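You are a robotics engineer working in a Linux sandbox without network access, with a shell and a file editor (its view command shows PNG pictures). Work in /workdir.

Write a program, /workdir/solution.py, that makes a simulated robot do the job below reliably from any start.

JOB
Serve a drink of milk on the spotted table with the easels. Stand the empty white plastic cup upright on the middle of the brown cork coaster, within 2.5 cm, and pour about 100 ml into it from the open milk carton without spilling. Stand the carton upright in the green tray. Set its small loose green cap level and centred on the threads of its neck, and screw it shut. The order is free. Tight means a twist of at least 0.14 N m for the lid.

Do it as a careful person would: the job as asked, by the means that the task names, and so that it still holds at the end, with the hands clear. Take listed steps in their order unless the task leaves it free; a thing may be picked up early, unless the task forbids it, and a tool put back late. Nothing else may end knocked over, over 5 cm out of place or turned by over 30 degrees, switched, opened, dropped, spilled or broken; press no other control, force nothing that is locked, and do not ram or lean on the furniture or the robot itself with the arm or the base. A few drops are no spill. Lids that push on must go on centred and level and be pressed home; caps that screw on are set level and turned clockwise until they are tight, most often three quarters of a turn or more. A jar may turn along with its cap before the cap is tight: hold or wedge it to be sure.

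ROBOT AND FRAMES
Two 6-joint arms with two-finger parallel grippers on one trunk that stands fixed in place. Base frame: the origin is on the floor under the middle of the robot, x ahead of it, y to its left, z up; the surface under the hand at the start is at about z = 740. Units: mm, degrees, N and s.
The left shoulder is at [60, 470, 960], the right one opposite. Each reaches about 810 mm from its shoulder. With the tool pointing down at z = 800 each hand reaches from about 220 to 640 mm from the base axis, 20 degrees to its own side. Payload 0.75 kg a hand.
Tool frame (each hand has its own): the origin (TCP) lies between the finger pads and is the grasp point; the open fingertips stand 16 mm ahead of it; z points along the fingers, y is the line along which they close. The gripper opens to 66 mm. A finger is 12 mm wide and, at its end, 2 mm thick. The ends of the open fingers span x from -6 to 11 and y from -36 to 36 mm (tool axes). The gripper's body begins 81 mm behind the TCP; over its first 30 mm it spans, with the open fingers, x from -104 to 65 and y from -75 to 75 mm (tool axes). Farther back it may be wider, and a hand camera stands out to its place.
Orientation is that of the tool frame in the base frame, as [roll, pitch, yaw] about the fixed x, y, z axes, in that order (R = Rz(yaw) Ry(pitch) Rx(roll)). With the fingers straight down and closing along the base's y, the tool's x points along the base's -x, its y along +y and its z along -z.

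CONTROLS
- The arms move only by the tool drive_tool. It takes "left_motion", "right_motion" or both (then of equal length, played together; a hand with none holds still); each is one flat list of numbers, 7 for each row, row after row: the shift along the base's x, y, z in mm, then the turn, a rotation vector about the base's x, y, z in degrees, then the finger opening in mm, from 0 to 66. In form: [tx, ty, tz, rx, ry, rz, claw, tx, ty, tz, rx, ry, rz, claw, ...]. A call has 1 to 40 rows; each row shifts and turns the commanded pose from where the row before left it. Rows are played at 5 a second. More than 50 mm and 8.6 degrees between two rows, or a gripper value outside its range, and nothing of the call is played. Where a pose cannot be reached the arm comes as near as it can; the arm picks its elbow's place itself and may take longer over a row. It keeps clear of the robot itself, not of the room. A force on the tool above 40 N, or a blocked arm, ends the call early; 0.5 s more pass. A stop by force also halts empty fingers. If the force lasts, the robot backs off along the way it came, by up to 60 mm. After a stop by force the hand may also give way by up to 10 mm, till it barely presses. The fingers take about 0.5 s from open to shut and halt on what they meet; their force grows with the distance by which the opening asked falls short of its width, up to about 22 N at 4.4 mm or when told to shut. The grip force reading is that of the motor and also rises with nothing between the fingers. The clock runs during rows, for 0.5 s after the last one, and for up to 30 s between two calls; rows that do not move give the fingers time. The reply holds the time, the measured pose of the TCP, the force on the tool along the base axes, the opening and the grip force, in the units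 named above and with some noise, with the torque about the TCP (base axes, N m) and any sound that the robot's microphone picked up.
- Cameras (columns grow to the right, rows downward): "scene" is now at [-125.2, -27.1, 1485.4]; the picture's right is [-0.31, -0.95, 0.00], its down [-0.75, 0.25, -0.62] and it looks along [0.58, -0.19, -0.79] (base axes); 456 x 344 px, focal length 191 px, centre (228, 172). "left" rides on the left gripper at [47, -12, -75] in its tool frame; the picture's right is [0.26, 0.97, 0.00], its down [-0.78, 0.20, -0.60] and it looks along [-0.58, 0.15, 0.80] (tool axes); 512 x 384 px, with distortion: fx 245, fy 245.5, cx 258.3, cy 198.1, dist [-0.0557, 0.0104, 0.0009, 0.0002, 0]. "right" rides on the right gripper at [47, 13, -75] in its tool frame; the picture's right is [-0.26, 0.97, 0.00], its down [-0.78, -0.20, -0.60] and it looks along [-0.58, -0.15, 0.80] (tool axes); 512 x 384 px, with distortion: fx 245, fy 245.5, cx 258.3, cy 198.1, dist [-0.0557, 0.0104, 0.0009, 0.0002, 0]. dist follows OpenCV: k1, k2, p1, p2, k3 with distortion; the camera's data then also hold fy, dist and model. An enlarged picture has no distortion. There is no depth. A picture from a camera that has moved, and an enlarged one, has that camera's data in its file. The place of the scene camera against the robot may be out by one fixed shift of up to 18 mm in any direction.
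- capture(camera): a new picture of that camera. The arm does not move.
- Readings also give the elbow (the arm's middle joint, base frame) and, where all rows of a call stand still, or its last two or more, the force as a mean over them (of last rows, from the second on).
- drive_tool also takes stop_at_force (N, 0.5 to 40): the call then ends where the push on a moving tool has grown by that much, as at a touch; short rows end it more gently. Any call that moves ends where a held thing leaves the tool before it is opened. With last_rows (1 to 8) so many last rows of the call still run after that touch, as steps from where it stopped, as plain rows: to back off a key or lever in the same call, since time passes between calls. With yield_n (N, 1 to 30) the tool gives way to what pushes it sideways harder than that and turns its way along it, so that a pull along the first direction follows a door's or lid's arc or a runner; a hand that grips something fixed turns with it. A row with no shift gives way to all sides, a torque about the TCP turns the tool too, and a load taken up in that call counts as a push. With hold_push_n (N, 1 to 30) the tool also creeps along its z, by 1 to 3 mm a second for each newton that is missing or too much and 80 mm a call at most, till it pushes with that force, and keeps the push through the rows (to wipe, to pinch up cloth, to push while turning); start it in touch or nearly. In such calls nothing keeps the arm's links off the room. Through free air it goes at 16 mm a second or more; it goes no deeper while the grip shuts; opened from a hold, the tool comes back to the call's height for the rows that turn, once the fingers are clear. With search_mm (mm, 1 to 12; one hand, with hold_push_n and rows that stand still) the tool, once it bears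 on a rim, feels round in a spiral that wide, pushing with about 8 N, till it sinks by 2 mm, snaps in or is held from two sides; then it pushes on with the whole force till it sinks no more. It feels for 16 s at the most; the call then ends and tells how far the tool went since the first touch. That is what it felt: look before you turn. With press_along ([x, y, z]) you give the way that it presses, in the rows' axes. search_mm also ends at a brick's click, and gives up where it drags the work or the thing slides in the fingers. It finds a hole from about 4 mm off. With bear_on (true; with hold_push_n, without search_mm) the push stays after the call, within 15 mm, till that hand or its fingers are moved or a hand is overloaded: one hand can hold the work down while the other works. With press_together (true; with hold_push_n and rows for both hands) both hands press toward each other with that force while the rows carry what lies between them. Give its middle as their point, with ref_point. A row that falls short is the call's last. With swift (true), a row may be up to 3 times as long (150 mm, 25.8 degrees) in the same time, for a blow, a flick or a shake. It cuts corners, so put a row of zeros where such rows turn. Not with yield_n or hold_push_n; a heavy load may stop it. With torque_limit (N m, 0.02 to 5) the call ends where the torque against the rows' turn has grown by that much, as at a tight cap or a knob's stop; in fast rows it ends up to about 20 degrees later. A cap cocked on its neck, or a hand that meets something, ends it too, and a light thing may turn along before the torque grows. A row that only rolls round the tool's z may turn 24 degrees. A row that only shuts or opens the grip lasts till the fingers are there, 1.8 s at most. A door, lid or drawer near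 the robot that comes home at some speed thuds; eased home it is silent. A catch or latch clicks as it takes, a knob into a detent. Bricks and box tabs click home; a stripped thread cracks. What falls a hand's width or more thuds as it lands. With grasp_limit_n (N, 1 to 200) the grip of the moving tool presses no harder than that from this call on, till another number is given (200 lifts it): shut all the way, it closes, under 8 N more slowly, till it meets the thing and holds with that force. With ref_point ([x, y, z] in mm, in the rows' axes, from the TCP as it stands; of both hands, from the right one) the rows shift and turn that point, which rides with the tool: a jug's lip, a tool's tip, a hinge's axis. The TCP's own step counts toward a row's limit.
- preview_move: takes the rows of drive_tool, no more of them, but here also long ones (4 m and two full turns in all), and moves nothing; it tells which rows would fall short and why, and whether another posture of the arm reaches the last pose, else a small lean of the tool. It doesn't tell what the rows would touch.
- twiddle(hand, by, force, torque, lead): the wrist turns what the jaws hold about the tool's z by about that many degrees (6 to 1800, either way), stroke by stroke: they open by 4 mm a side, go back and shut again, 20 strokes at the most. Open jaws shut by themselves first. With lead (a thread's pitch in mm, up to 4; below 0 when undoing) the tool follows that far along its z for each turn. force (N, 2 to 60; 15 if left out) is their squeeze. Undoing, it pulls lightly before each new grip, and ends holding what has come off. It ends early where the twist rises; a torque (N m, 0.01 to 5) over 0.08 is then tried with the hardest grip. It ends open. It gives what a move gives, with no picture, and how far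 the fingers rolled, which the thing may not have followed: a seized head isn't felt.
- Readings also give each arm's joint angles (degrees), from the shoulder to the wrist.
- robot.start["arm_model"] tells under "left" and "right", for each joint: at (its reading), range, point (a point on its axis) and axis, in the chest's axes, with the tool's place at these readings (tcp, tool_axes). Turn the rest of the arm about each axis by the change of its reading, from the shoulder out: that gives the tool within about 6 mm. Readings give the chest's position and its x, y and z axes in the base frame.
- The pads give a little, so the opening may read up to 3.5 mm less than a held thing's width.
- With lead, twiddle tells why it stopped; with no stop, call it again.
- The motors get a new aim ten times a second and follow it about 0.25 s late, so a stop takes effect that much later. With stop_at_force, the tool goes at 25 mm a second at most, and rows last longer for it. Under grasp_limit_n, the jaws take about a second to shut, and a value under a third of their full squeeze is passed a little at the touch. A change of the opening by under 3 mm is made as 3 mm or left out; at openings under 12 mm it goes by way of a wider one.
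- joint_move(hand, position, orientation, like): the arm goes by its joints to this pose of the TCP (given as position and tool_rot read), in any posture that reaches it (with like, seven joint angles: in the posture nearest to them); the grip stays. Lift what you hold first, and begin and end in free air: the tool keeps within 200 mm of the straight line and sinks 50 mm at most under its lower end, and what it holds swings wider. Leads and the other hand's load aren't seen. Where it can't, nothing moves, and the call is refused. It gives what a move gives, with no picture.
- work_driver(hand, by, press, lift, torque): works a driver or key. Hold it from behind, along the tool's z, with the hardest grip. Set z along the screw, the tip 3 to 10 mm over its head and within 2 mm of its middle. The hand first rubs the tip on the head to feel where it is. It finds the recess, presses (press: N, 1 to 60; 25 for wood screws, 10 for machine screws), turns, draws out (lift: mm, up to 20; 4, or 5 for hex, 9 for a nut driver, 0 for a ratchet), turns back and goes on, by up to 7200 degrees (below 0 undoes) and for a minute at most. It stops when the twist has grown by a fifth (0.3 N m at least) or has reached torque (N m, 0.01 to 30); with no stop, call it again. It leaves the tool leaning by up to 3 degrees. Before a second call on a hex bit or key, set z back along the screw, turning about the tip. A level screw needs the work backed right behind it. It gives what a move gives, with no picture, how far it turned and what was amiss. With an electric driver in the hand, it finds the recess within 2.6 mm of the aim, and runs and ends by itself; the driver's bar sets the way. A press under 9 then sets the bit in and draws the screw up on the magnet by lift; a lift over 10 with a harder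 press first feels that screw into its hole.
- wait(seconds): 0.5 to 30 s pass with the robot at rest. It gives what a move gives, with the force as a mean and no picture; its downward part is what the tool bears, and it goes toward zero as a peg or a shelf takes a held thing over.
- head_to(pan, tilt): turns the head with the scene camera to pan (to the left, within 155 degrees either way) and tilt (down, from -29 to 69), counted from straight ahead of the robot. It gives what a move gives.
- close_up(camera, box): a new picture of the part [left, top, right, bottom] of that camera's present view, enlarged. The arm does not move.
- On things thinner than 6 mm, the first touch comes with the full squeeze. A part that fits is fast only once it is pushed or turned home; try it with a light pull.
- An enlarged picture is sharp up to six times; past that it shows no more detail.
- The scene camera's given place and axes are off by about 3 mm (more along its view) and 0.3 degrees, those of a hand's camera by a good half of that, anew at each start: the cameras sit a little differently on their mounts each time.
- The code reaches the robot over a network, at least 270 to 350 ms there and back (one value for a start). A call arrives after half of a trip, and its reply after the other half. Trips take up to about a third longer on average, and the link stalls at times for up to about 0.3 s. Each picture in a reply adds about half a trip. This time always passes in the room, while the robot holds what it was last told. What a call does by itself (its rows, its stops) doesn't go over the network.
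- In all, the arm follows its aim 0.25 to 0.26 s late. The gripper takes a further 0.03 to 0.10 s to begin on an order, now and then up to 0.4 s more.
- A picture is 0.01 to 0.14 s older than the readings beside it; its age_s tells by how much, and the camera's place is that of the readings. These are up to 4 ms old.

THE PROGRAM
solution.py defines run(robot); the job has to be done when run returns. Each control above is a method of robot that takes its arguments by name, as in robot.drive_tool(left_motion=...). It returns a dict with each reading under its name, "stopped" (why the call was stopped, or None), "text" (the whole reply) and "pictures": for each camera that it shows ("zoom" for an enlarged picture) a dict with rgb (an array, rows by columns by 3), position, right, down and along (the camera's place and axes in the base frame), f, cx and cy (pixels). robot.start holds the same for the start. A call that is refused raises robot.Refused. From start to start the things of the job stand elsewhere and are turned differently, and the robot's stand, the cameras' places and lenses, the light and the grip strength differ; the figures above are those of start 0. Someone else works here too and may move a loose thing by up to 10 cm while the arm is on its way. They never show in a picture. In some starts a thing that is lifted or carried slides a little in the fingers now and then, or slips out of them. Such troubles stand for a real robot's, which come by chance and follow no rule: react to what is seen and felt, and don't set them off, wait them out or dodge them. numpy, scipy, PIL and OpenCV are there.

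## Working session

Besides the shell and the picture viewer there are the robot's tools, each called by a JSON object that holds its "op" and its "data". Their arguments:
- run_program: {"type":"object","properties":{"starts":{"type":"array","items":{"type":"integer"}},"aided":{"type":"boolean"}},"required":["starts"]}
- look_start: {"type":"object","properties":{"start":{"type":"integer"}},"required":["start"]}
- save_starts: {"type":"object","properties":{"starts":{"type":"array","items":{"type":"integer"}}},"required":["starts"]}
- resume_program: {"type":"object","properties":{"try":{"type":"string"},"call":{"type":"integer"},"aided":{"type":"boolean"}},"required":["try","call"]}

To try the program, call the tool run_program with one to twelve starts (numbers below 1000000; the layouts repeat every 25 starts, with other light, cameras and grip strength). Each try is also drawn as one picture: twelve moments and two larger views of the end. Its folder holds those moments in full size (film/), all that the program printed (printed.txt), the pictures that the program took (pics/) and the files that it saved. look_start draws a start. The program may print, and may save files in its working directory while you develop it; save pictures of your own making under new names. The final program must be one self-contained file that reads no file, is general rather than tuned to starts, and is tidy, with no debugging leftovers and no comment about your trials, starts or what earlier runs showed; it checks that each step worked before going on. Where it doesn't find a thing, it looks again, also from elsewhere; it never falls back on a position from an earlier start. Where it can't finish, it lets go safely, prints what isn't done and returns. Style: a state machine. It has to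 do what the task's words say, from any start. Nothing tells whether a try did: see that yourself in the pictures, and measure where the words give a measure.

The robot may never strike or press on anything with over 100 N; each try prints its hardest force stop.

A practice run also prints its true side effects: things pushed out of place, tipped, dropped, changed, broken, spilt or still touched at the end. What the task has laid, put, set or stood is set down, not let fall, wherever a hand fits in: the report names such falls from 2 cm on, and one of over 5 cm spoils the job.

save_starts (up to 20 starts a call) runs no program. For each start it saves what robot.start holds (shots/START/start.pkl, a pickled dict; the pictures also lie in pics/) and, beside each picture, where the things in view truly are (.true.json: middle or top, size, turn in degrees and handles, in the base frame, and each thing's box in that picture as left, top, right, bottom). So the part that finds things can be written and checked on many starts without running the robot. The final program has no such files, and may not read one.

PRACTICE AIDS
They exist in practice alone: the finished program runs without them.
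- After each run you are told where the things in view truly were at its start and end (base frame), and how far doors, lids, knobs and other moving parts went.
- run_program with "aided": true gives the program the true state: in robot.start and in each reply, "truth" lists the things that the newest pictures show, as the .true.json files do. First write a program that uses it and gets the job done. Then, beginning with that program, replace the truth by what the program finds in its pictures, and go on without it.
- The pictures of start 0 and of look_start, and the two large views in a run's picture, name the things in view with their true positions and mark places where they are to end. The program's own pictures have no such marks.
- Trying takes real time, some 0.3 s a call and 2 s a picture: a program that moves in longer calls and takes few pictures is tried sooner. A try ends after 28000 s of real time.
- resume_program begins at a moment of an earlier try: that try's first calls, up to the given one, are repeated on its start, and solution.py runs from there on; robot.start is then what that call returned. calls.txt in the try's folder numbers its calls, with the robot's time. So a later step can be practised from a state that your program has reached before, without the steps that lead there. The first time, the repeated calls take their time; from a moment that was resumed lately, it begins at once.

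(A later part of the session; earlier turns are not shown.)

```bash
cd /workdir; wc -l src/*; cat src/0*.py src/10_geometry.py src/20_cameras.py
```

```text
  124 src/10_geometry.py
  189 src/20_cameras.py
  242 src/25_things.py
  339 src/30_arm.py
  146 src/40_room.py
   49 src/45_milk.py
  298 src/50_plan.py
  274 src/60_skills.py
  400 src/70_job.py
 2061 total
"""Serves a drink of milk: cup onto the coaster, 100 ml poured, carton into the tray, cap screwed on.

Units are mm, degrees and s. All places are kept in one table frame, which is tied to the
spots of the tablecloth: every picture that shows spots gives its camera's true pose, and
so corrects the arms' readings.
"""
import copy
from collections import Counter, namedtuple
from itertools import islice, product

import cv2
import numpy as np
from scipy import ndimage
from scipy.optimize import least_squares
from scipy.spatial.transform import Rotation

TABLE, PLATFORM = 740.0, 833.0
UP = np.array([0.0, 0.0, 1.0])


class Trouble(Exception):
    """A step did not work; it may be tried again."""


class Stopped(Trouble):
    """The robot ended a move early."""


# ---------------------------------------------------------------- geometry

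def turn(vector):
    return Rotation.from_rotvec(np.radians(vector)).as_matrix()


def turn_of(matrix):
    return np.degrees(Rotation.from_matrix(matrix).as_rotvec())


def about_z(angle):
    c, s = np.cos(np.radians(angle)), np.sin(np.radians(angle))
    return np.array([[c, -s, 0.0], [s, c, 0.0], [0.0, 0.0, 1.0]])


def about_y(angle):
    c, s = np.cos(np.radians(angle)), np.sin(np.radians(angle))
    return np.array([[c, 0.0, s], [0.0, 1.0, 0.0], [-s, 0.0, c]])


def wrap(angle, period=360.0):
    return (angle + period / 2) % period - period / 2


def length(vector):
    return np.linalg.norm(vector, axis=-1)


def unit(vector):
    return vector / length(vector)[..., None]


def heading_of(vector):
    return np.degrees(np.arctan2(vector[1], vector[0]))


def circle(radius, z=0.0, count=48):
    angles = np.arange(count) * 2 * np.pi / count
    return np.c_[radius * np.cos(angles), radius * np.sin(angles), np.full(count, z)]


def rectangle(half_x, half_y, z=0.0):
    return np.array([[half_x, half_y, z], [-half_x, half_y, z], [-half_x, -half_y, z], [half_x, -half_y, z]])


class Pose:
    """A place and an orientation; `a @ b` chains poses, `a.apply(x)` maps points."""

    def __init__(self, p=(0.0, 0.0, 0.0), R=np.eye(3)):
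        self.p, self.R = np.array(p, float), np.array(R, float)

    def __matmul__(self, other):
        return Pose(self.apply(other.p), self.R @ other.R)

    def apply(self, points):
        return np.asarray(points, float) @ self.R.T + self.p

    def local(self, points):
        return (np.asarray(points, float) - self.p) @ self.R

    def inverse(self):
        return Pose(-self.p @ self.R, self.R.T)

    def shifted(self, shift):
        return Pose(self.p + shift, self.R)

    def turned(self, vector):
        return Pose(self.p, turn(vector) @ self.R)

    def towards(self, other, part):
        return Pose(self.p + part * (other.p - self.p), turn(part * turn_of(other.R @ self.R.T)) @ self.R)

    def gap(self, other):
        """Shift and turn that lead to the other pose."""
        return np.r_[other.p - self.p, turn_of(other.R @ self.R.T)]

    def at_height(self, z):
        return Pose((*self.p[:2], z), self.R)

    @property
    def yaw(self):
        return heading_of(self.R[:, 0])

    @property
    def tilt(self):
        return np.degrees(np.arccos(np.clip(self.R[2, 2], -1, 1)))


def standing(x, y, z, yaw=0.0):
    return Pose((x, y, z), about_z(yaw))


def aimed(point, heading, pitch, flipped=False):
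    """Tool pose pointing along `heading`, `pitch` below the level; flipped has the camera on top."""
    return Pose(point, about_z(heading) @ about_y(90 + pitch) @ about_z(180 * flipped))


# ---------------------------------------------------------------- cameras and the cloth

class View:
    """A picture with its camera model."""

    def __init__(self, picture):
        self.rgb = np.ascontiguousarray(picture["rgb"], np.uint8)
        u, _, v = np.linalg.svd(np.array([picture["right"], picture["down"], picture["along"]], float).T)
        self.pose = Pose(picture["position"], u @ v)
        self.focal = np.array([picture["f"], picture.get("fy", picture["f"])], float)
        self.centre = np.array([picture["cx"], picture["cy"]], float) - 0.5
        self.dist = np.array(picture["dist"], float) if "dist" in picture else None
        self.size = np.array(self.rgb.shape[1::-1])

    def placed(self, pose):
        view = copy.copy(self)
        view.pose = pose
        return view

    def project(self, points):
        d = self.pose.local(points)
        depth = np.maximum(d[..., 2], 1e-3)
        x, y = d[..., 0] / depth, d[..., 1] / depth
        if self.dist is not None:
            k1, k2, p1, p2, k3 = self.dist
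            r2 = np.minimum(x * x + y * y, 3.0)
            gain = 1 + r2 * (k1 + r2 * (k2 + r2 * k3))
            skew_x, skew_y = np.clip(x, -2, 2), np.clip(y, -2, 2)
            x, y = (x * gain + 2 * p1 * skew_x * skew_y + p2 * (r2 + 2 * skew_x ** 2),
                    y * gain + 2 * p2 * skew_x * skew_y + p1 * (r2 + 2 * skew_y ** 2))
        return np.clip(np.stack([x, y], -1) * self.focal + self.centre, -2e4, 2e4)

    def rays(self, pixels):
        flat = (np.asarray(pixels, float) - self.centre) / self.focal
        if self.dist is not None:
            flat = cv2.undistortPoints(flat.reshape(-1, 1, 2), np.eye(3), self.dist).reshape(flat.shape)
        return unit(np.concatenate([flat, np.ones(flat.shape[:-1] + (1,))], -1) @ self.pose.R.T)

    def on_level(self, pixels, z):
        rays = self.rays(pixels)
        return self.pose.p + rays * ((z - self.pose.p[2]) / rays[..., 2])[..., None]

    def shows(self, pixels, margin=1):
        return np.all((pixels >= margin) & (pixels <= self.size - 1 - margin), -1)

    def box(self, point, radius):
        """The part of the picture, in its own shape, that holds a ball round the point."""
        depth = max(self.pose.local(point)[2], radius)
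        half = self.size / 2 * np.clip(2 * radius * self.focal[0] / depth / self.size[1], 1 / 6, 1)
        middle = np.clip(self.project(point), half, self.size - half)
        return [int(round(x)) for x in (*(middle - half), *(middle + half))]

    def sample(self, pixels):
        grid = np.asarray(pixels, np.float32)
        return cv2.remap(self.rgb.astype(np.float32), grid[..., 0], grid[..., 1], cv2.INTER_LINEAR,
                         borderMode=cv2.BORDER_REPLICATE)

    def from_above(self, low, high, z, step):
        """The level z as a map: colours, the points they belong to, and where the picture covers it."""
        x, y = np.meshgrid(np.arange(low[0], high[0], step), np.arange(low[1], high[1], step), indexing="ij")
        points = np.stack([x, y, np.full(x.shape, float(z))], -1)
        pixels = self.project(points)
        return self.sample(pixels), points, self.shows(pixels)


def disc(radius):
    return cv2.getStructuringElement(cv2.MORPH_ELLIPSE, (2 * radius + 1, 2 * radius + 1))


class Cloth:
    """The tablecloth's lattice of spots. The spots' differing shades tell one from the other."""

    CELL = 43.7 * np.array([[0.0, 1.0], [0.6, 0.5]])
    INDEX = np.linalg.inv(CELL)

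    def __init__(self):
        self.origin = None
        self.known = []

    @staticmethod
    def spots(view):
        """Rays to the spots in a picture."""
        step = 1.25
        colour, points, covered = view.from_above((100, -800), (900, 800), TABLE, step)
        colour = cv2.GaussianBlur(colour, (0, 0), 0.8)
        red = colour[..., 0]
        dark = 1 - red / np.maximum(cv2.morphologyEx(red, cv2.MORPH_CLOSE, disc(7)), 1)
        _, _, stats, centres = cv2.connectedComponentsWithStats(((dark > 0.15) & covered).astype(np.uint8))
        rows, cols = np.mgrid[-9:10, -9:10]
        radius = np.hypot(rows, cols)
        ring, core = (radius > 6.5) & (radius < 9), radius < 6.5
        found = []
        for stat, centre in zip(stats[1:], centres[1:]):
            col, row = np.round(centre).astype(int)
            patch = np.s_[row - 9:row + 10, col - 9:col + 10]
            if not 12 < stat[4] < 130 or max(stat[2:4]) > 17 or min(row, col) < 9:
                continue
            if covered[patch].shape != ring.shape or not covered[patch][ring].all():
                continue
            around = colour[patch][ring]
            r, g, b = around.mean(0)
            if around[:, 0].min() < 0.72 * r or r < 55 or b < 0.6 * r or g > 1.1 * r:
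                continue
            depth = dark[patch] * core
            weight = np.maximum(depth - 0.4 * depth.max(), 0)
            found.append(points[row, col] + step * np.array([(weight * rows).sum(), (weight * cols).sum(), 0]) / weight.sum())
        return unit(np.reshape(found, (-1, 3)) - view.pose.p)

    @classmethod
    def nearest(cls, points):
        """Indices of the lattice nodes nearest to points."""
        corners = np.floor(points @ cls.INDEX)[:, None] + np.array([[0, 0], [0, 1], [1, 0], [1, 1]])
        best = np.argmin(length(corners @ cls.CELL - points[:, None]), 1)
        return corners[np.arange(len(points)), best]

    @classmethod
    def fit(cls, rays, height, doubt):
        """Turn, place (up to a lattice step) and height of a camera, and how well they are known."""
        def ground(x):
            d = rays @ turn(x[3:]).T
            return x[:2] - d[:, :2] / d[:, 2:] * x[2]

        angles = np.linspace(-doubt, doubt, 2 * int(max(doubt, 2.5) + 0.5) + 1)
        turns = np.stack(np.meshgrid(angles, angles, angles), -1).reshape(-1, 3)
        d = np.einsum("nij,kj->nki", turn(turns), rays)
        phase = -d[..., :2] / d[..., 2:] @ (2 * np.pi * np.c_[cls.INDEX, cls.INDEX.sum(1)])
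        guesses = []
        for h in height + height * np.linspace(-0.036, 0.036, 7):
            waves = np.exp(1j * (phase * h).astype(np.float32)).sum(1)
            strength = np.abs(waves).sum(1)
            for i in np.argsort(-strength)[:2]:
                guesses.append((strength[i], np.r_[-np.angle(waves[i, :2]) / (2 * np.pi) @ cls.CELL, h, turns[i]]))
        best = None
        for _, x in sorted(guesses, key=lambda guess: -guess[0])[:4]:
            for scale in (3.0, 1.5, 0.7, 0.4):
                nodes = cls.nearest(ground(x))
                result = least_squares(lambda x: (ground(x) - nodes @ cls.CELL).ravel(), x,
                                       loss="cauchy", f_scale=scale, max_nfev=15)
                x = result.x
            miss = length(result.fun.reshape(-1, 2))
            score = np.exp(-miss ** 2 / 2).sum()
            if best is None or score > best[0]:
                spread = 0.2 * np.linalg.inv(result.jac.T @ result.jac + 1e-6 * np.eye(6))
                best = score, x, spread, np.sum(miss < 1.2)
        return best[1:]

    def shades(self, view):
        """Brightness of each spot against the cloth round it; nan where it is hidden."""
        nodes = self.origin + np.mgrid[-35:20, 0:36].reshape(2, -1).T @ self.CELL
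        pixels = view.project(np.c_[nodes, np.full(len(nodes), TABLE)][:, None] + np.r_[[[0, 0, 0]], circle(10, 0, 8)])
        red = view.sample(pixels)[..., 0]
        around = red[:, 1:].mean(1)
        plain = view.shows(pixels).all(1) & (red[:, 1:].min(1) > 0.8 * around) & (around > 70)
        return np.where(plain, red[:, 0] / np.maximum(around, 1), np.nan)

    def likeness(self, views, camera):
        total = 0.0
        for seen in (self.shades(view.placed(camera)) for view in views):
            for known in self.known:
                both = np.isfinite(seen + known)
                if both.sum() > 10:
                    total += np.corrcoef(seen[both], known[both])[0, 1] * both.sum() / 10
        return total

    def locate(self, views, doubt, reach):
        """True pose and covariance of the camera that took the views, or None if the spots don't tell.

        The views' own pose may be out by `doubt` degrees and by `reach` mm. The first camera fixes the frame.
        """
        guess = views[0].pose
        rays = np.concatenate([self.spots(view) for view in views])
        if len(rays) < 10:
            return None
        x, spread, agreeing = self.fit(rays, guess.p[2] - TABLE, doubt)
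        if agreeing < max(10, 0.35 * len(rays)) or length(x[3:]) > 2 * doubt + 1:
            return None
        R = turn(x[3:]) @ guess.R
        if self.origin is None:
            self.origin = guess.p[:2] - x[:2]
            self.known = [self.shades(view.placed(Pose((*guess.p[:2], TABLE + x[2]), R))) for view in views]
        steps = self.nearest((guess.p[:2] - self.origin - x[:2])[None]) + np.mgrid[-2:3, -2:3].reshape(2, -1).T
        cameras = [Pose((*place, TABLE + x[2]), R) for place in self.origin + x[:2] + steps @ self.CELL
                   if length(place - guess.p[:2]) < reach]
        if len(cameras) > 1:
            scores = [self.likeness(views, camera) - (2 * length((camera.p - guess.p)[:2]) / reach) ** 2 / 2 for camera in cameras]
            second, best = np.argsort(scores)[-2:]
            cameras = [cameras[best]] if scores[best] - scores[second] > 1.5 else []
        return (cameras[0], spread) if cameras else Nonecat: 'src/0*.py': No such file or directory
```

```bash
cd /workdir; cat src/25_things.py src/30_arm.py
```

```text
# ---------------------------------------------------------------- finding things

def logs(rgb):
    return np.log(rgb + 8.0)


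def green(rgb):
    light = logs(rgb)
    return np.clip((light[..., 1] - np.maximum(light[..., 0], light[..., 2])) / 0.3, 0, 1)


def pale(rgb):
    return 1 - green(rgb)


def brown(rgb):
    light = logs(rgb)
    return np.clip((light[..., 0] - light[..., 2] - 0.38) / 0.3, 0, 1) * (rgb[..., 0] > rgb[..., 1])


def black(rgb):
    return -rgb.max(-1) / 150


def silhouette(corners, view, pose):
    """Points along the outline of a convex body, in its own frame, and the outward normals across the sight lines."""
    hull = cv2.convexHull(view.project(pose.apply(corners)).astype(np.float32), returnPoints=False)[:, 0]
    points, tangents = [], []
    for start, end in zip(corners[hull], corners[np.roll(hull, -1)]):
        count = int(length(end - start) / 2.5) + 1
        points.append(start + (np.arange(count) + 0.5)[:, None] / count * (end - start))
        tangents.append(np.tile(end - start, (count, 1)))
    points = np.concatenate(points)
    return points, unit(np.cross(np.concatenate(tangents) @ pose.R.T, pose.apply(points) - view.pose.p))


def trace(view, points, normals, shade, reach):
    """How far out the edge lies across each outline point, how strong it is, and whether that place is in view.

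    The edge is the steepest change of colour near to where `shade` falls; with no shade, anywhere.
    """
    pixel = np.mean(length(points - view.pose.p)) / view.focal[0]
    reach = max(reach, 1.5 * pixel)
    step = max(pixel / 2, reach / 20)
    offsets = step * np.arange(-int(reach / step) - 4, int(reach / step) + 5)
    pixels = view.project(points[:, None] + offsets[:, None] * normals[:, None])
    colour = cv2.GaussianBlur(view.sample(pixels), (5, 3), 1.0, sigmaY=0.7)
    steep = strength = length(colour[:, :-4] - colour[:, 4:]) / 45
    if shade is not None:
        strength = ndimage.maximum_filter1d(shade(colour[:, :-4]) - shade(colour[:, 4:]), 7, axis=1)
        steep = steep * np.maximum(strength, 0)
    offsets, rows = offsets[2:-2], np.arange(len(points))
    peak = 1 + np.argmax((steep * np.exp(-0.5 * (offsets / reach) ** 2))[:, 1:-1], 1)
    before, at, after = (steep[rows, peak + i] for i in (-1, 0, 1))
    finer = np.clip(0.5 * (after - before) / np.maximum(2 * at - before - after, 1e-6), -1, 1)
    return offsets[peak] + step * finer, strength[rows, peak], view.shows(pixels).all(1) & ((colour.max(2).min(1) > 38) | (shade is black))


def hidden(view, points, hiders):
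    """Which points lie behind any of the convex bodies that are given by their corners."""
    pixels = view.project(points)
    behind = np.zeros(pixels.shape[:-1], bool)
    for corners in hiders:
        hull = cv2.convexHull(view.project(corners).astype(np.float32))[:, 0]
        edges = np.roll(hull, -1, 0) - hull
        inward = np.c_[-edges[:, 1], edges[:, 0]]
        behind |= np.all(pixels @ inward.T > np.sum(hull * inward, 1), -1)
    return behind


def plan_view(views, z, hiders=(), step=2.0):
    """The work area at one level, seen from above: colours, their points, and where anything is known."""
    maps = [view.from_above((160, -520), (760, 520), z, step) for view in views]
    colour, points, known = np.zeros_like(maps[0][0]), maps[0][1], np.zeros_like(maps[0][2])
    for view, (part, _, covered) in zip(views, maps):
        covered = covered & ~hidden(view, points, hiders)
        colour[covered] = part[covered]
        known |= covered
    return colour, points, known


class Shape:
    """A thing's convex parts, each with the shade that tells it from what lies round it."""

    def __init__(self, *parts):
        self.parts = parts

    def fit(self, pose, views, doubt=(5, 5, 0, 0, 0, 5), reaches=(6, 4, 2.5, 1.5, 1.5), hiders=()):
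        """The pose at which the outlines lie on the pictures' edges, and the share of them that does.

        `doubt` tells how far the given pose may be out, along and about its own axes.
        """
        start, share = pose, 0.0
        axes = np.kron(np.eye(2), pose.R)
        stiffness = axes @ np.diag(1 / np.maximum(np.array(doubt, float), 1e-3) ** 2) @ axes.T
        for reach in reaches:
            rows, misses, grains, total, visible = [], [], [], 0, 0
            for view in views:
                for corners, shade in self.parts:
                    points, normals = silhouette(corners, view, pose)
                    points = pose.apply(points)
                    miss, strength, shown = trace(view, points, normals, shade, reach)
                    shown &= ~hidden(view, points, hiders)
                    good = shown & (strength > 0.15)
                    rows.append(np.c_[normals, np.radians(np.cross(points - pose.p, normals))][good])
                    misses.append(miss[good])
                    grains.append(np.maximum(length(points[good] - view.pose.p) / view.focal[0], 1.0))
                    total, visible = total + len(points), visible + shown.sum()
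            rows, misses, grains = map(np.concatenate, (rows, misses, grains))
            change = np.zeros(6)
            for _ in range(6):
                weights = 1 / (1 + ((misses - rows @ change) / (0.35 * reach * grains)) ** 2) ** 2
                change = np.linalg.solve(rows.T * weights @ rows + stiffness,
                                         rows.T * weights @ misses + stiffness @ pose.gap(start))
            pose = pose.shifted(change[:3]).turned(change[3:])
            share = np.sum(np.abs(misses - rows @ change) < 0.8 * grains) / max(visible, 0.7 * total)
        return pose, share

    def refit(self, pose, view, doubt, hiders=()):
        """Fits a held thing, which may have slid in the fingers: downward or, if it is tipped over, either way."""
        fits = []
        for slide in (0, 6, 13, 20, 29) if pose.tilt < 85 else (0, 6, -7, 13, -14, 20):
            fitted, share = self.fit(pose @ Pose(-slide * UP), [view], doubt, hiders=hiders)
            fits.append((share - 0.1 * (slide != 0), fitted, share))
            if share > 0.6:
                break
        return max(fits, key=lambda fit: fit[0])[1:]


class Kind(Shape):
    """A thing that stands on the table: its outlines, its box, and its look from above at one level."""

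    def __init__(self, name, parts, size, level, round_=False, hole=0.0):
        super().__init__(*parts)
        self.name, self.level, self.round, self.hole = name, level, round_, hole
        self.half = np.array(size, float) / 2

    def corners(self, pose, margin=0.0):
        half_x, half_y, half_z = self.half + margin
        if self.round:
            return pose.apply(np.r_[circle(half_x, 2 * half_z - margin, 16), circle(0.7 * half_x, 0, 16)])
        return pose.apply(np.r_[rectangle(half_x, half_y), rectangle(half_x, half_y, 2 * half_z - margin)])

    def scores(self, colour, known, yaw):
        """How well the plan view, at each place, has the thing's colour inside its outline and not outside."""
        reach = int(length(self.half[:2]) / 2) + 8
        x, y = np.moveaxis(2.0 * np.moveaxis(np.mgrid[-reach:reach + 1, -reach:reach + 1], 0, -1) @ about_z(yaw)[:2, :2], -1, 0)
        radius = np.hypot(x, y)
        out = radius - self.half[0] if self.round else np.maximum(abs(x) - self.half[0], abs(y) - self.half[1])
        shade = self.parts[0][1]
        if shade is None:
            return rim_scores(colour, known, abs(out) < 1.5, np.arctan2(y, x))
        zones = [((out < -1) & (radius >= 1.4 * self.hole), 1.0), ((out > 3) & (out < 13), -1.0), (radius < self.hole, -0.6)]
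        zones = [(zone, weight) for zone, weight in zones if zone.any()]
        kernel = sum(weight * zone / zone.sum() for zone, weight in zones) / sum(abs(weight) for _, weight in zones)
        return cv2.filter2D((2 * shade(colour) - 1) * known, -1, kernel, borderType=cv2.BORDER_CONSTANT)

    def search(self, views, hiders, possible):
        """The best fitting pose at the `possible` places in the views and the share of its outline that is seen, or None."""
        colour, points, known = plan_view(views, TABLE + self.level, hiders)
        yaws = [0] if self.round else np.arange(0, 180, 7.5)
        scores = np.array([self.scores(colour, known, yaw) for yaw in yaws])
        best, found = scores.max(0) * possible(points), []
        for _ in range(3):
            row, col = np.unravel_index(np.argmax(best), best.shape)
            if best[row, col] < 0.3:
                break
            guess = standing(*points[row, col, :2], TABLE, yaws[np.argmax(scores[:, row, col])])
            showing = [view for view in views if view.shows(view.project(points[row, col]), -30)]
            pose, share = self.fit(guess, showing, hiders=hiders)
            found.append((best[row, col] + share, pose, share))
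            best[max(row - 10, 0):row + 11, max(col - 10, 0):col + 11] = 0
        return max(found, key=lambda option: option[0])[1:] if found else None


def rim_scores(colour, known, ring, angles):
    """How well the plan view's edges, at each place, run along a ring."""
    light = cv2.GaussianBlur(logs(colour), (0, 0), 0.7)
    slope = cv2.Sobel(light, -1, 0, 1) + 1j * cv2.Sobel(light, -1, 1, 0)
    edge = (slope ** 2).sum(-1) / ((abs(slope) ** 2).sum(-1) + 0.02) * cv2.erode(known.astype(np.uint8), disc(2))
    return sum(cv2.filter2D(part, -1, ring * wave(2 * angles) / ring.sum(), borderType=cv2.BORDER_CONSTANT)
               for part, wave in ((edge.real.astype(np.float32), np.cos), (edge.imag.astype(np.float32), np.sin)))


FLAP_TIP, CARTON_TOP, NECK_TOP, NECK_RADIUS, LIP_RADIUS = 163.5, 192.0, 203.5, 10.7, 9.25
CUP_HEIGHT, CUP_RADIUS, CUP_FOOT = 83.0, 35.0, 22.8
CAP_HEIGHT, TRAY_FLOOR, COASTER_HEIGHT = 11.0, 4.0, 4.0

NECK = np.r_[circle(16.2, CARTON_TOP + 0.8), circle(NECK_RADIUS, NECK_TOP)]
CARTON = Kind("carton", [(rectangle(44.7, 29.2, CARTON_TOP), green), (NECK, pale)], (90, 61, CARTON_TOP), CARTON_TOP, hole=13.0)
CUP = Kind("cup", [(circle(CUP_RADIUS, CUP_HEIGHT), None), (np.r_[circle(CUP_RADIUS, CUP_HEIGHT), circle(CUP_FOOT)], None)],
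           (70, 70, CUP_HEIGHT), CUP_HEIGHT, round_=True)
COASTER = Kind("coaster", [(np.r_[rectangle(44.7, 44.7), rectangle(44.7, 44.7, COASTER_HEIGHT)], brown)], (90, 90, 4), 3.0)
TRAY = Kind("tray", [(np.r_[rectangle(100, 80), rectangle(100, 80, 25)], green)], (204, 160, 25), 13.0)
CAP = Kind("cap", [(np.r_[circle(13.7, 0.7), circle(13.4, 8.5), circle(12.3, CAP_HEIGHT - 0.5)], green)], (28, 28, CAP_HEIGHT), 6.0, round_=True)
KINDS = CARTON, CUP, TRAY, COASTER, CAP
CARTON_BODY = Shape((np.r_[rectangle(44.7, 29.5, 5), rectangle(44.7, 29.5, CARTON_TOP)], None))
FINGERS = Shape(*[(np.array([[-1.7, 33.1, 16], [8.7, 33.1, 16], [11.5, 46.5, -4], [-8.5, 34.9, -4]]) * (1, side, 1), black)
                  for side in (1, -1)])


def flap_shift(view, carton):
    """How far below its place the tip of the green flap shows on the carton's near, narrow face, if that is plain."""
    heights = np.arange(65.0, CARTON_TOP)
    pixels = view.project(carton.apply([[(-45.5, y, z) for y in range(-5, 6)] for z in heights]))
    flap = ndimage.binary_opening(((green(view.sample(pixels)) > 0.5) & view.shows(pixels)).any(1), np.ones(4))
    shift = FLAP_TIP - heights[np.argmax(flap)]
    return shift if flap.any() and shift > 6 else 0.0


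def shows_cap(view, carton):
    """Whether the green cap, not the white neck, tops the carton."""
    return green(view.sample(view.project(carton.apply([circle(radius, NECK_TOP + 1) for radius in (4, 8)])))).mean() > 0.35


def find_platform(view):
    """How far forward the robot's plain platform reaches."""
    colour, points, _ = view.from_above((148, 20), (205, 320), PLATFORM, 1.0)
    light = np.median(logs(colour), 1)
    changes = length(light[4:] - light[:-4]) > 0.1
    return points[np.argmax(changes) + 4, 0, 0] if changes.any() else points[-1, 0, 0]


def find_easels(views, hiders=()):
    """The front and the two ends of each easel's ledge, as (x, least y, most y)."""
    colour, points, known = plan_view(views, TABLE + 35, hiders)
    known &= (colour.max(-1) > 75) | (green(colour) > 0.5)
    wood = ((brown(colour) > 0.4) & known).astype(np.uint8)
    wood = cv2.morphologyEx(wood, cv2.MORPH_CLOSE, np.ones((1, 5), np.uint8))
    bars = cv2.morphologyEx(wood, cv2.MORPH_OPEN, np.ones((3, 70), np.uint8))
    count, labels = cv2.connectedComponents(bars)
    ledges = []
    for label in range(1, count):
        front = np.argmax((labels == label).any(1))
        band = (labels[front:front + 12] == label).any(0)
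        runs, _ = ndimage.label(band | ~known[front:front + 12].any(0))
        ends = points[front, np.isin(runs, runs[band]), 1][[0, -1]]
        ledges.append((points[front, 0, 0], *ends))
    return [(x, low, high) for x, low, high in ledges
            if not any(other[0] < x and other[1] < (low + high) / 2 < other[2] for other in ledges)]

# ---------------------------------------------------------------- arms

class Chain:
    """Kinematics of one arm: waist, shoulder, elbow, forearm roll, wrist pitch, wrist roll."""

    def __init__(self, model, chest):
        points = np.array(model["point"], float)
        self.shoulder = points[1] + chest
        self.sense = np.sign(model["axis"][0][2])
        self.upper = length(points[3] - points[1])
        self.fore = length(points[5] - points[3])
        self.hand = length(model["tcp"] - points[5])
        upper = (points[3] - points[1]) @ about_z(self.sense * model["at"][0])
        self.crook = np.degrees(np.arctan2(upper[0], upper[2])) - model["at"][1]
        self.low, self.high = np.delete(np.array(model["range"], float), 2, 0).T

    def frames(self, q):
        """Elbow, wrist and tool pose."""
        waist = about_z(self.sense * q[0])
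        elbow = self.shoulder + self.upper * waist @ about_y(q[1] + self.crook)[:, 2]
        fore = waist @ about_y(q[1] + q[2])
        wrist = elbow + self.fore * fore[:, 2]
        R = fore @ about_z(self.sense * q[3]) @ about_y(q[4]) @ about_z(self.sense * q[5])
        return elbow, wrist, Pose(wrist + self.hand * R[:, 2], R)

    def tool(self, q):
        return self.frames(q)[2]

    def postures(self, pose):
        """The elbow-up joint angles for a tool pose, with the wrist either way round."""
        wrist = pose.p - self.hand * pose.R[:, 2] - self.shoulder
        span = length(wrist)
        if not abs(self.upper - self.fore) < span < self.upper + self.fore:
            return []
        lean = np.degrees(np.arctan2(length(wrist[:2]), wrist[2]))
        upper = lean - np.degrees(np.arccos((self.upper ** 2 + span ** 2 - self.fore ** 2) / (2 * self.upper * span)))
        fore = lean + np.degrees(np.arccos((self.fore ** 2 + span ** 2 - self.upper ** 2) / (2 * self.fore * span)))
        waist = heading_of(wrist)
        M = (about_z(waist) @ about_y(fore)).T @ pose.R
        pitch = np.degrees(np.arccos(np.clip(M[2, 2], -1, 1)))
        roll, spin = heading_of(M[:, 2]), heading_of((-M[2, 0], M[2, 1]))
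        arm = [self.sense * waist, upper - self.crook, fore - upper + self.crook]
        return [np.array(arm + [wrap(self.sense * (roll + flip)), sign * pitch, wrap(self.sense * (spin + flip))])
                for flip, sign in ((0, 1), (180, -1))]

    def solve(self, pose, near):
        options = [near + wrap(q - near) for q in self.postures(pose)]
        return min(options, key=lambda q: np.abs(q - near).sum()) if options else None


class Arm:
    """One arm, moved in true table coordinates.

    `error` holds what the readings lack (six joint offsets and a shift of the base), and is
    filtered from the cloth as the hand's camera sees it. `slack` and `PLAY` describe how far
    each soft joint trails its command, so that commands can lead by as much.
    """

    PLAY = np.array([0.2, 1.05, 0.5, 0.2, 0.25, 0.2])
    MARGIN = np.array([5.0, 5.0, 40.0, 5.0, 5.0, 5.0])
    FINGER = np.array([[3, 2, 11, 5], [2, 5, 0, 9], [0, 9, -18, 15], [-12, 14, -42, 17], [12, 14, -42, 17]], float)
    BODY = np.array([[x, y, -88, 22] for x in (-10, 10) for y in (-57, -28, 0, 28, 57)]
                    + [[52, -10, -84, 15], [52, 10, -84, 15], [35, 0, -98, 16], [-48, 0, -122, 18], [-72, 0, -116, 26],
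                       [-91, 0, -112, 26], [0, 0, -128, 40], [0, 0, -165, 42], [0, 0, -200, 45]], float)

    def __init__(self, robot, side):
        self.robot, self.side = robot, side
        self.chain = Chain(robot.start["arm_model"][side], np.array(robot.start["chest position"], float))
        self.error = np.zeros(9)
        self.spread = np.diag(np.array([1.1, 0.5, 0.6, 2.2, 1.6, 2.5, 15.0, 15.0, 3.0]) ** 2)
        self.slack = self.unloaded_slack = self.lead = np.zeros(6)
        self.read(robot.start)
        self.command = self.read_pose
        view = View(robot.start["pictures"][side])
        self.mount = self.given_mount = self.read_pose.inverse() @ view.pose
        fingers, share = FINGERS.fit(Pose(), [view.placed(self.mount)], (3, 3, 3, 0, 0, 0), (5, 3, 2, 1, 1))
        if share > 0.4:
            self.mount = self.mount.shifted(-fingers.p)
        self.sighted_at = None
        self.claw, self.strength = 66.0, 12.4
        self.load = self.exit = None
        self.held_back = False

    def read(self, reply):
        side = self.side
        self.read_pose = Pose(reply[side + "_position"],
                              Rotation.from_euler("xyz", reply[side + "_tool_rot"], degrees=True).as_matrix())
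        coarse = np.delete(np.array(reply[side + "_joint angles"], float), 2)
        fine = self.chain.solve(self.read_pose, coarse)
        self.read_q = coarse if fine is None else np.clip(fine, coarse - 0.06, coarse + 0.06)
        self.opening = reply[side + "_opening"]
        self.twist = -np.dot(reply[side + "_ft_torque"], self.read_pose.R[:, 2])
        self.time = reply["t"]

    @property
    def q(self):
        return self.read_q + self.error[:6]

    @property
    def pose(self):
        return self.tool(self.q)

    @property
    def carried(self):
        return self.pose @ self.load.hold.inverse()

    @property
    def slide(self):
        """How far the load has slid down in the fingers."""
        return self.load.hold.p[2] - self.load.grasp.tool.p[2]

    @property
    def slipping(self):
        return self.slide > self.load.grasp.give

    @property
    def holds(self):
        return self.load is not None and self.load.grasp.holds(self.opening)

    def learn(self, pose):
        """Takes the load to lie at this pose, unless that differs by no more than a fit's noise."""
        if length(self.carried.gap(pose)) > 1.8:
            self.load = self.load._replace(hold=pose.inverse() @ self.pose)

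    def tool(self, q):
        return self.chain.tool(q).shifted(self.error[6:])

    def sag(self, q):
        """By how much the command has to lead each joint against the arm's weight."""
        elbow, _, tool = self.chain.frames(q)
        outward = about_z(self.chain.sense * q[0])[:, 0]
        return self.slack + [0, -0.0028 * (tool.p - self.chain.shoulder) @ outward, -0.0012 * (tool.p - elbow) @ outward, 0, 0, 0]

    def balls(self, q, opening):
        """The arm as balls (x, y, z, radius): the fingers' come first."""
        elbow, wrist, tool = self.chain.frames(q)
        hand = np.r_[self.FINGER + (0, opening / 2, 0, 0), (self.FINGER + (0, opening / 2, 0, 0)) * (1, -1, 1, 1), self.BODY]
        parts = np.linspace(0, 0.85, 6)[:, None]
        links = np.r_[elbow + parts * (wrist - elbow), elbow + parts[1:4] * (self.chain.shoulder - elbow)]
        return np.c_[np.r_[tool.apply(hand[:, :3]), links] + self.error[6:], np.r_[hand[:, 3], [40.0] * len(links)]]

    def hulls(self):
        """The fingers, the hand's parts and the links as they stand, each as the corners of a convex body."""
        balls = self.balls(self.q, self.opening)
        corners = balls[:, None, :3] + balls[:, None, 3:] * np.r_[np.eye(3), -np.eye(3)]
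        return [part.reshape(-1, 3) for part in np.split(corners, (5, 10, 23, 26, 29, 35))]

    def ease(self, path):
        """How many degrees the postures stay from the joints' limits and from a straight wrist."""
        path = np.atleast_2d(path)
        return min((path - self.chain.low - self.MARGIN).min(), (self.chain.high - 5 - path).min(), abs(path[:, 4]).min() - 8)

    def burden(self, q):
        """The shoulder's torque in N m with the carton in the hand."""
        elbow, wrist, tool = self.chain.frames(q)
        reaches = (np.array([elbow, wrist, tool.p]) - self.chain.shoulder) @ about_z(self.chain.sense * q[0])[:, 0]
        return reaches @ (8.5, 8.5, 10.0) / 1000

    def reserve(self, path, lifted=True):
        """How easily the arm takes the carton along a path, on the scale of `Room.merit`.

        The shoulder raises only so much, and a stretched arm that draws in takes its own friction for a blow.
        """
        merits = [np.inf]
        for a, b in zip(path, path[1:]):
            rising, folding = b[1] < a[1] - 0.1, b[2] > a[2] + 0.1
            merits.append(2 * (a[2] - (56 if rising and folding else 46)))
            if rising and lifted:
                merits.append(4 + 20 * (self.strength - self.burden(a)))
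        return min(merits)

    def postures(self, pose):
        return [q for q in self.chain.postures(pose.shifted(-self.error[6:])) if self.ease(q) > 0]

    def line(self, q, *poses, step=12.0):
        """Joint path from q along straight lines through the poses; None if the arm can't follow."""
        path = [q]
        for goal in poses:
            start = self.tool(path[-1])
            gap = start.gap(goal)
            count = int(max(length(gap[:3]) / step, length(gap[3:]) / (step / 3))) + 1
            for part in np.arange(1, count + 1) / count:
                q = self.chain.solve(start.towards(goal, part).shifted(-self.error[6:]), path[-1])
                if q is None or self.ease(q) < -3 or np.abs(q - path[-1]).max() > 1.6 * step:
                    return None
                path.append(q)
        return path

    # ---- sight

    def view(self, picture):
        """A hand picture, placed by the corrected readings."""
        view = View(picture)
        fresh = self.chain.solve(view.pose @ self.given_mount.inverse(), self.read_q)
        if fresh is not None and np.abs(fresh - self.read_q).max() < 1.0:
            self.read_q = fresh
        return view.placed(self.pose @ self.mount)

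    def sight(self, picture, cloth):
        """Corrects the readings by the cloth in a picture of the hand's camera; tells whether it could."""
        located = cloth.locate([self.view(picture)], *((6.0, 50.0) if self.sighted_at is None else (1.5, 14.0)))
        return located is not None and self.correct(*located)

    def correct(self, camera, spread):
        """Takes in the camera's true pose, unless it is far from what the readings allow."""
        known = self.spread
        if self.sighted_at is not None:
            moved = min(1.0, 0.15 + np.abs(self.read_q - self.sighted_at).max() / 25)
            known = known + np.diag((moved * np.array([0.2, 0.15, 0.15, 0.1, 0.15, 0.1, 0.8, 0.8, 0.8])) ** 2)
        before, H = self.error, np.zeros((6, 9))
        for _ in range(3):
            seen = self.pose @ self.mount
            H[:3, 6:] = np.eye(3)
            for i in range(6):
                H[:, i] = seen.gap(self.tool(self.q + 0.1 * np.eye(6)[i]) @ self.mount) / 0.1
            weight = np.linalg.inv(H @ known @ H.T + spread + np.diag([0.03] * 3 + [0.003] * 3))
            miss = seen.gap(camera) + H @ (self.error - before)
            self.error = before + known @ H.T @ weight @ miss
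        if miss @ weight @ miss > 60:
            self.error = before
            return False
        self.spread = known - known @ H.T @ weight @ H @ known
        self.sighted_at = self.read_q
        return True

    def align(self, shift):
        """Corrects the readings by a shift that a known thing shows."""
        self.error = self.error + np.r_[np.zeros(6), shift]
        self.spread[6:, 6:] += np.outer(shift, shift)

    # ---- motion

    def play_rows(self, rows, **options):
        reply = self.robot.drive_tool(**{self.side + "_motion": [float(x) for row in rows for x in row]}, **options)
        return self.take_reply(reply)

    def take_reply(self, reply):
        """After a stop, the robot's own aim is where the tool stands."""
        self.read(reply)
        self.held_back = "out of reach" in reply["text"]
        if reply["stopped"]:
            self.command, self.lead = self.read_pose, np.zeros(6)
            raise Stopped(reply["stopped"])

    def drive(self, joints, sharp=6.0, free=True):
        """Plays one row for each set of true joint angles, leading each joint through its friction.

        In free air the lead is dropped at the end, lest the joints creep on, and what they fall short by is learned.
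        """
        aims, last, lead = [], self.q, self.lead
        for q in joints:
            lead = np.clip(lead + sharp * (q - last), -self.PLAY, self.PLAY)
            aims.append(q - self.error[:6] + self.sag(q) + lead)
            last = q
        aims += [aims[-1]] * 2 + [aims[-1] - lead] * free
        poses = [self.command] + [self.chain.tool(aim) for aim in aims]
        rows = []
        for a, b in zip(poses, poses[1:]):
            step = a.gap(b)
            count = int(max(length(step[:3]) / 48, length(step[3:]) / 8.4)) + 1
            rows += [[*step / count, self.claw]] * count
        for first in range(0, len(rows), 40):
            self.play_rows(rows[first:first + 40])
        self.command, self.lead = poses[-1], lead * (not free)
        if self.held_back:
            self.command, self.lead = self.chain.tool(self.read_q + self.sag(self.q)), np.zeros(6)
        if free and np.abs(last - self.q).max() > 6:
            raise Trouble("the arm has not got to where it was sent")
        if free and not self.held_back:
            short = (last - self.q) * (np.abs(lead) > 0.9 * self.PLAY)
            self.slack = np.clip(self.slack + short - 0.5 * np.clip(short, -0.5, 0.5), -3, 3)
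            self.unloaded_slack = self.unloaded_slack if self.load else self.slack

    def jump(self, q):
        """Goes by the joints to a posture in free air."""
        aim = q - self.error[:6] + self.sag(q)
        pose = self.chain.tool(aim)
        self.take_reply(self.robot.joint_move(
            hand=self.side, position=pose.p.tolist(), like=np.insert(aim, 2, 0.0).tolist(),
            orientation=Rotation.from_matrix(pose.R).as_euler("xyz", degrees=True).tolist()))
        self.command, self.lead = pose, np.zeros(6)

    def follow(self, path, speed=1.0, free=True):
        """Follows a joint path, starting and ending gently. Speed 1 is about 150 mm/s."""
        path = np.array([self.q, *path[1:]])
        poses = [self.tool(q) for q in path]
        gaps = np.array([a.gap(b) for a, b in zip(poses, poses[1:])])
        cost = np.max([length(gaps[:, :3]) / 30, length(gaps[:, 3:]) / 6, np.abs(np.diff(path, axis=0)).max(1) / 9], 0)
        along = np.r_[0, np.cumsum(cost / speed + 1e-6)]
        legs = np.linspace(0, along[-1], int(along[-1] / 30) + 2)
        for start, end in zip(legs, legs[1:]):
            count = int(end - start + min(5, 3 * np.sqrt(end - start))) + 1
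            pace = np.minimum(np.minimum(np.arange(count), np.arange(count)[::-1]) + 1, 5)
            times = start + (end - start) * np.cumsum(pace) / pace.sum()
            self.drive(np.transpose([np.interp(times, along, joint) for joint in path.T]), free=free)

    def go(self, *poses, speed=1.0, within=None, free=True):
        """Takes the tool along straight lines through the poses."""
        path = self.line(self.q, *poses)
        if path is None:
            raise Trouble("the arm can't follow that way")
        self.follow(path, speed, free)
        if within:
            self.settle(poses[-1], within)

    def settle(self, goal, within, tries=6):
        """Nudges the joints through their friction until the tool stands at the goal."""
        for attempt in range(tries):
            gap = self.pose.gap(goal)
            q = self.chain.solve(goal.shifted(-self.error[6:]), self.q)
            if q is None or self.held_back or max(length(gap[:3]), length(gap[3:])) < within * (1 + 0.1 * attempt):
                return
            self.drive([np.where(np.abs(q - self.q) > (0.06, 0.06, 0.08, 0.15, 0.15, 0.4), q, self.q)], sharp=1e3)

    def relax(self):
        """Takes the command back to where the tool stands, so that it neither bears nor presses."""
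        self.lead, self.slack = np.zeros(6), self.unloaded_slack
        self.drive([self.q], free=False)

    def lower(self, distance, beyond):
        """Goes down until the hand or its load bears on something; tells whether it does."""
        start = self.pose
        for depth in distance + beyond * np.arange(1, 4):
            self.go(start.shifted(-depth * UP), speed=0.25, free=False)
            if depth - (start.p[2] - self.pose.p[2]) > 0.6 * beyond:
                return True
        return False

    def roll(self, angle):
        """Turns the tool about its own axis, and nothing else."""
        count = int(abs(angle) / 8) + 1
        step = self.command.R[:, 2] * angle / count
        self.play_rows([[0, 0, 0, *step, self.claw]] * count + [[0] * 6 + [self.claw]] * 2)
        self.command = self.command.turned(count * step)

    def grip(self, opening, force=200):
        self.claw = opening
        self.play_rows([[0] * 6 + [opening]] * 3, grasp_limit_n=force)
```

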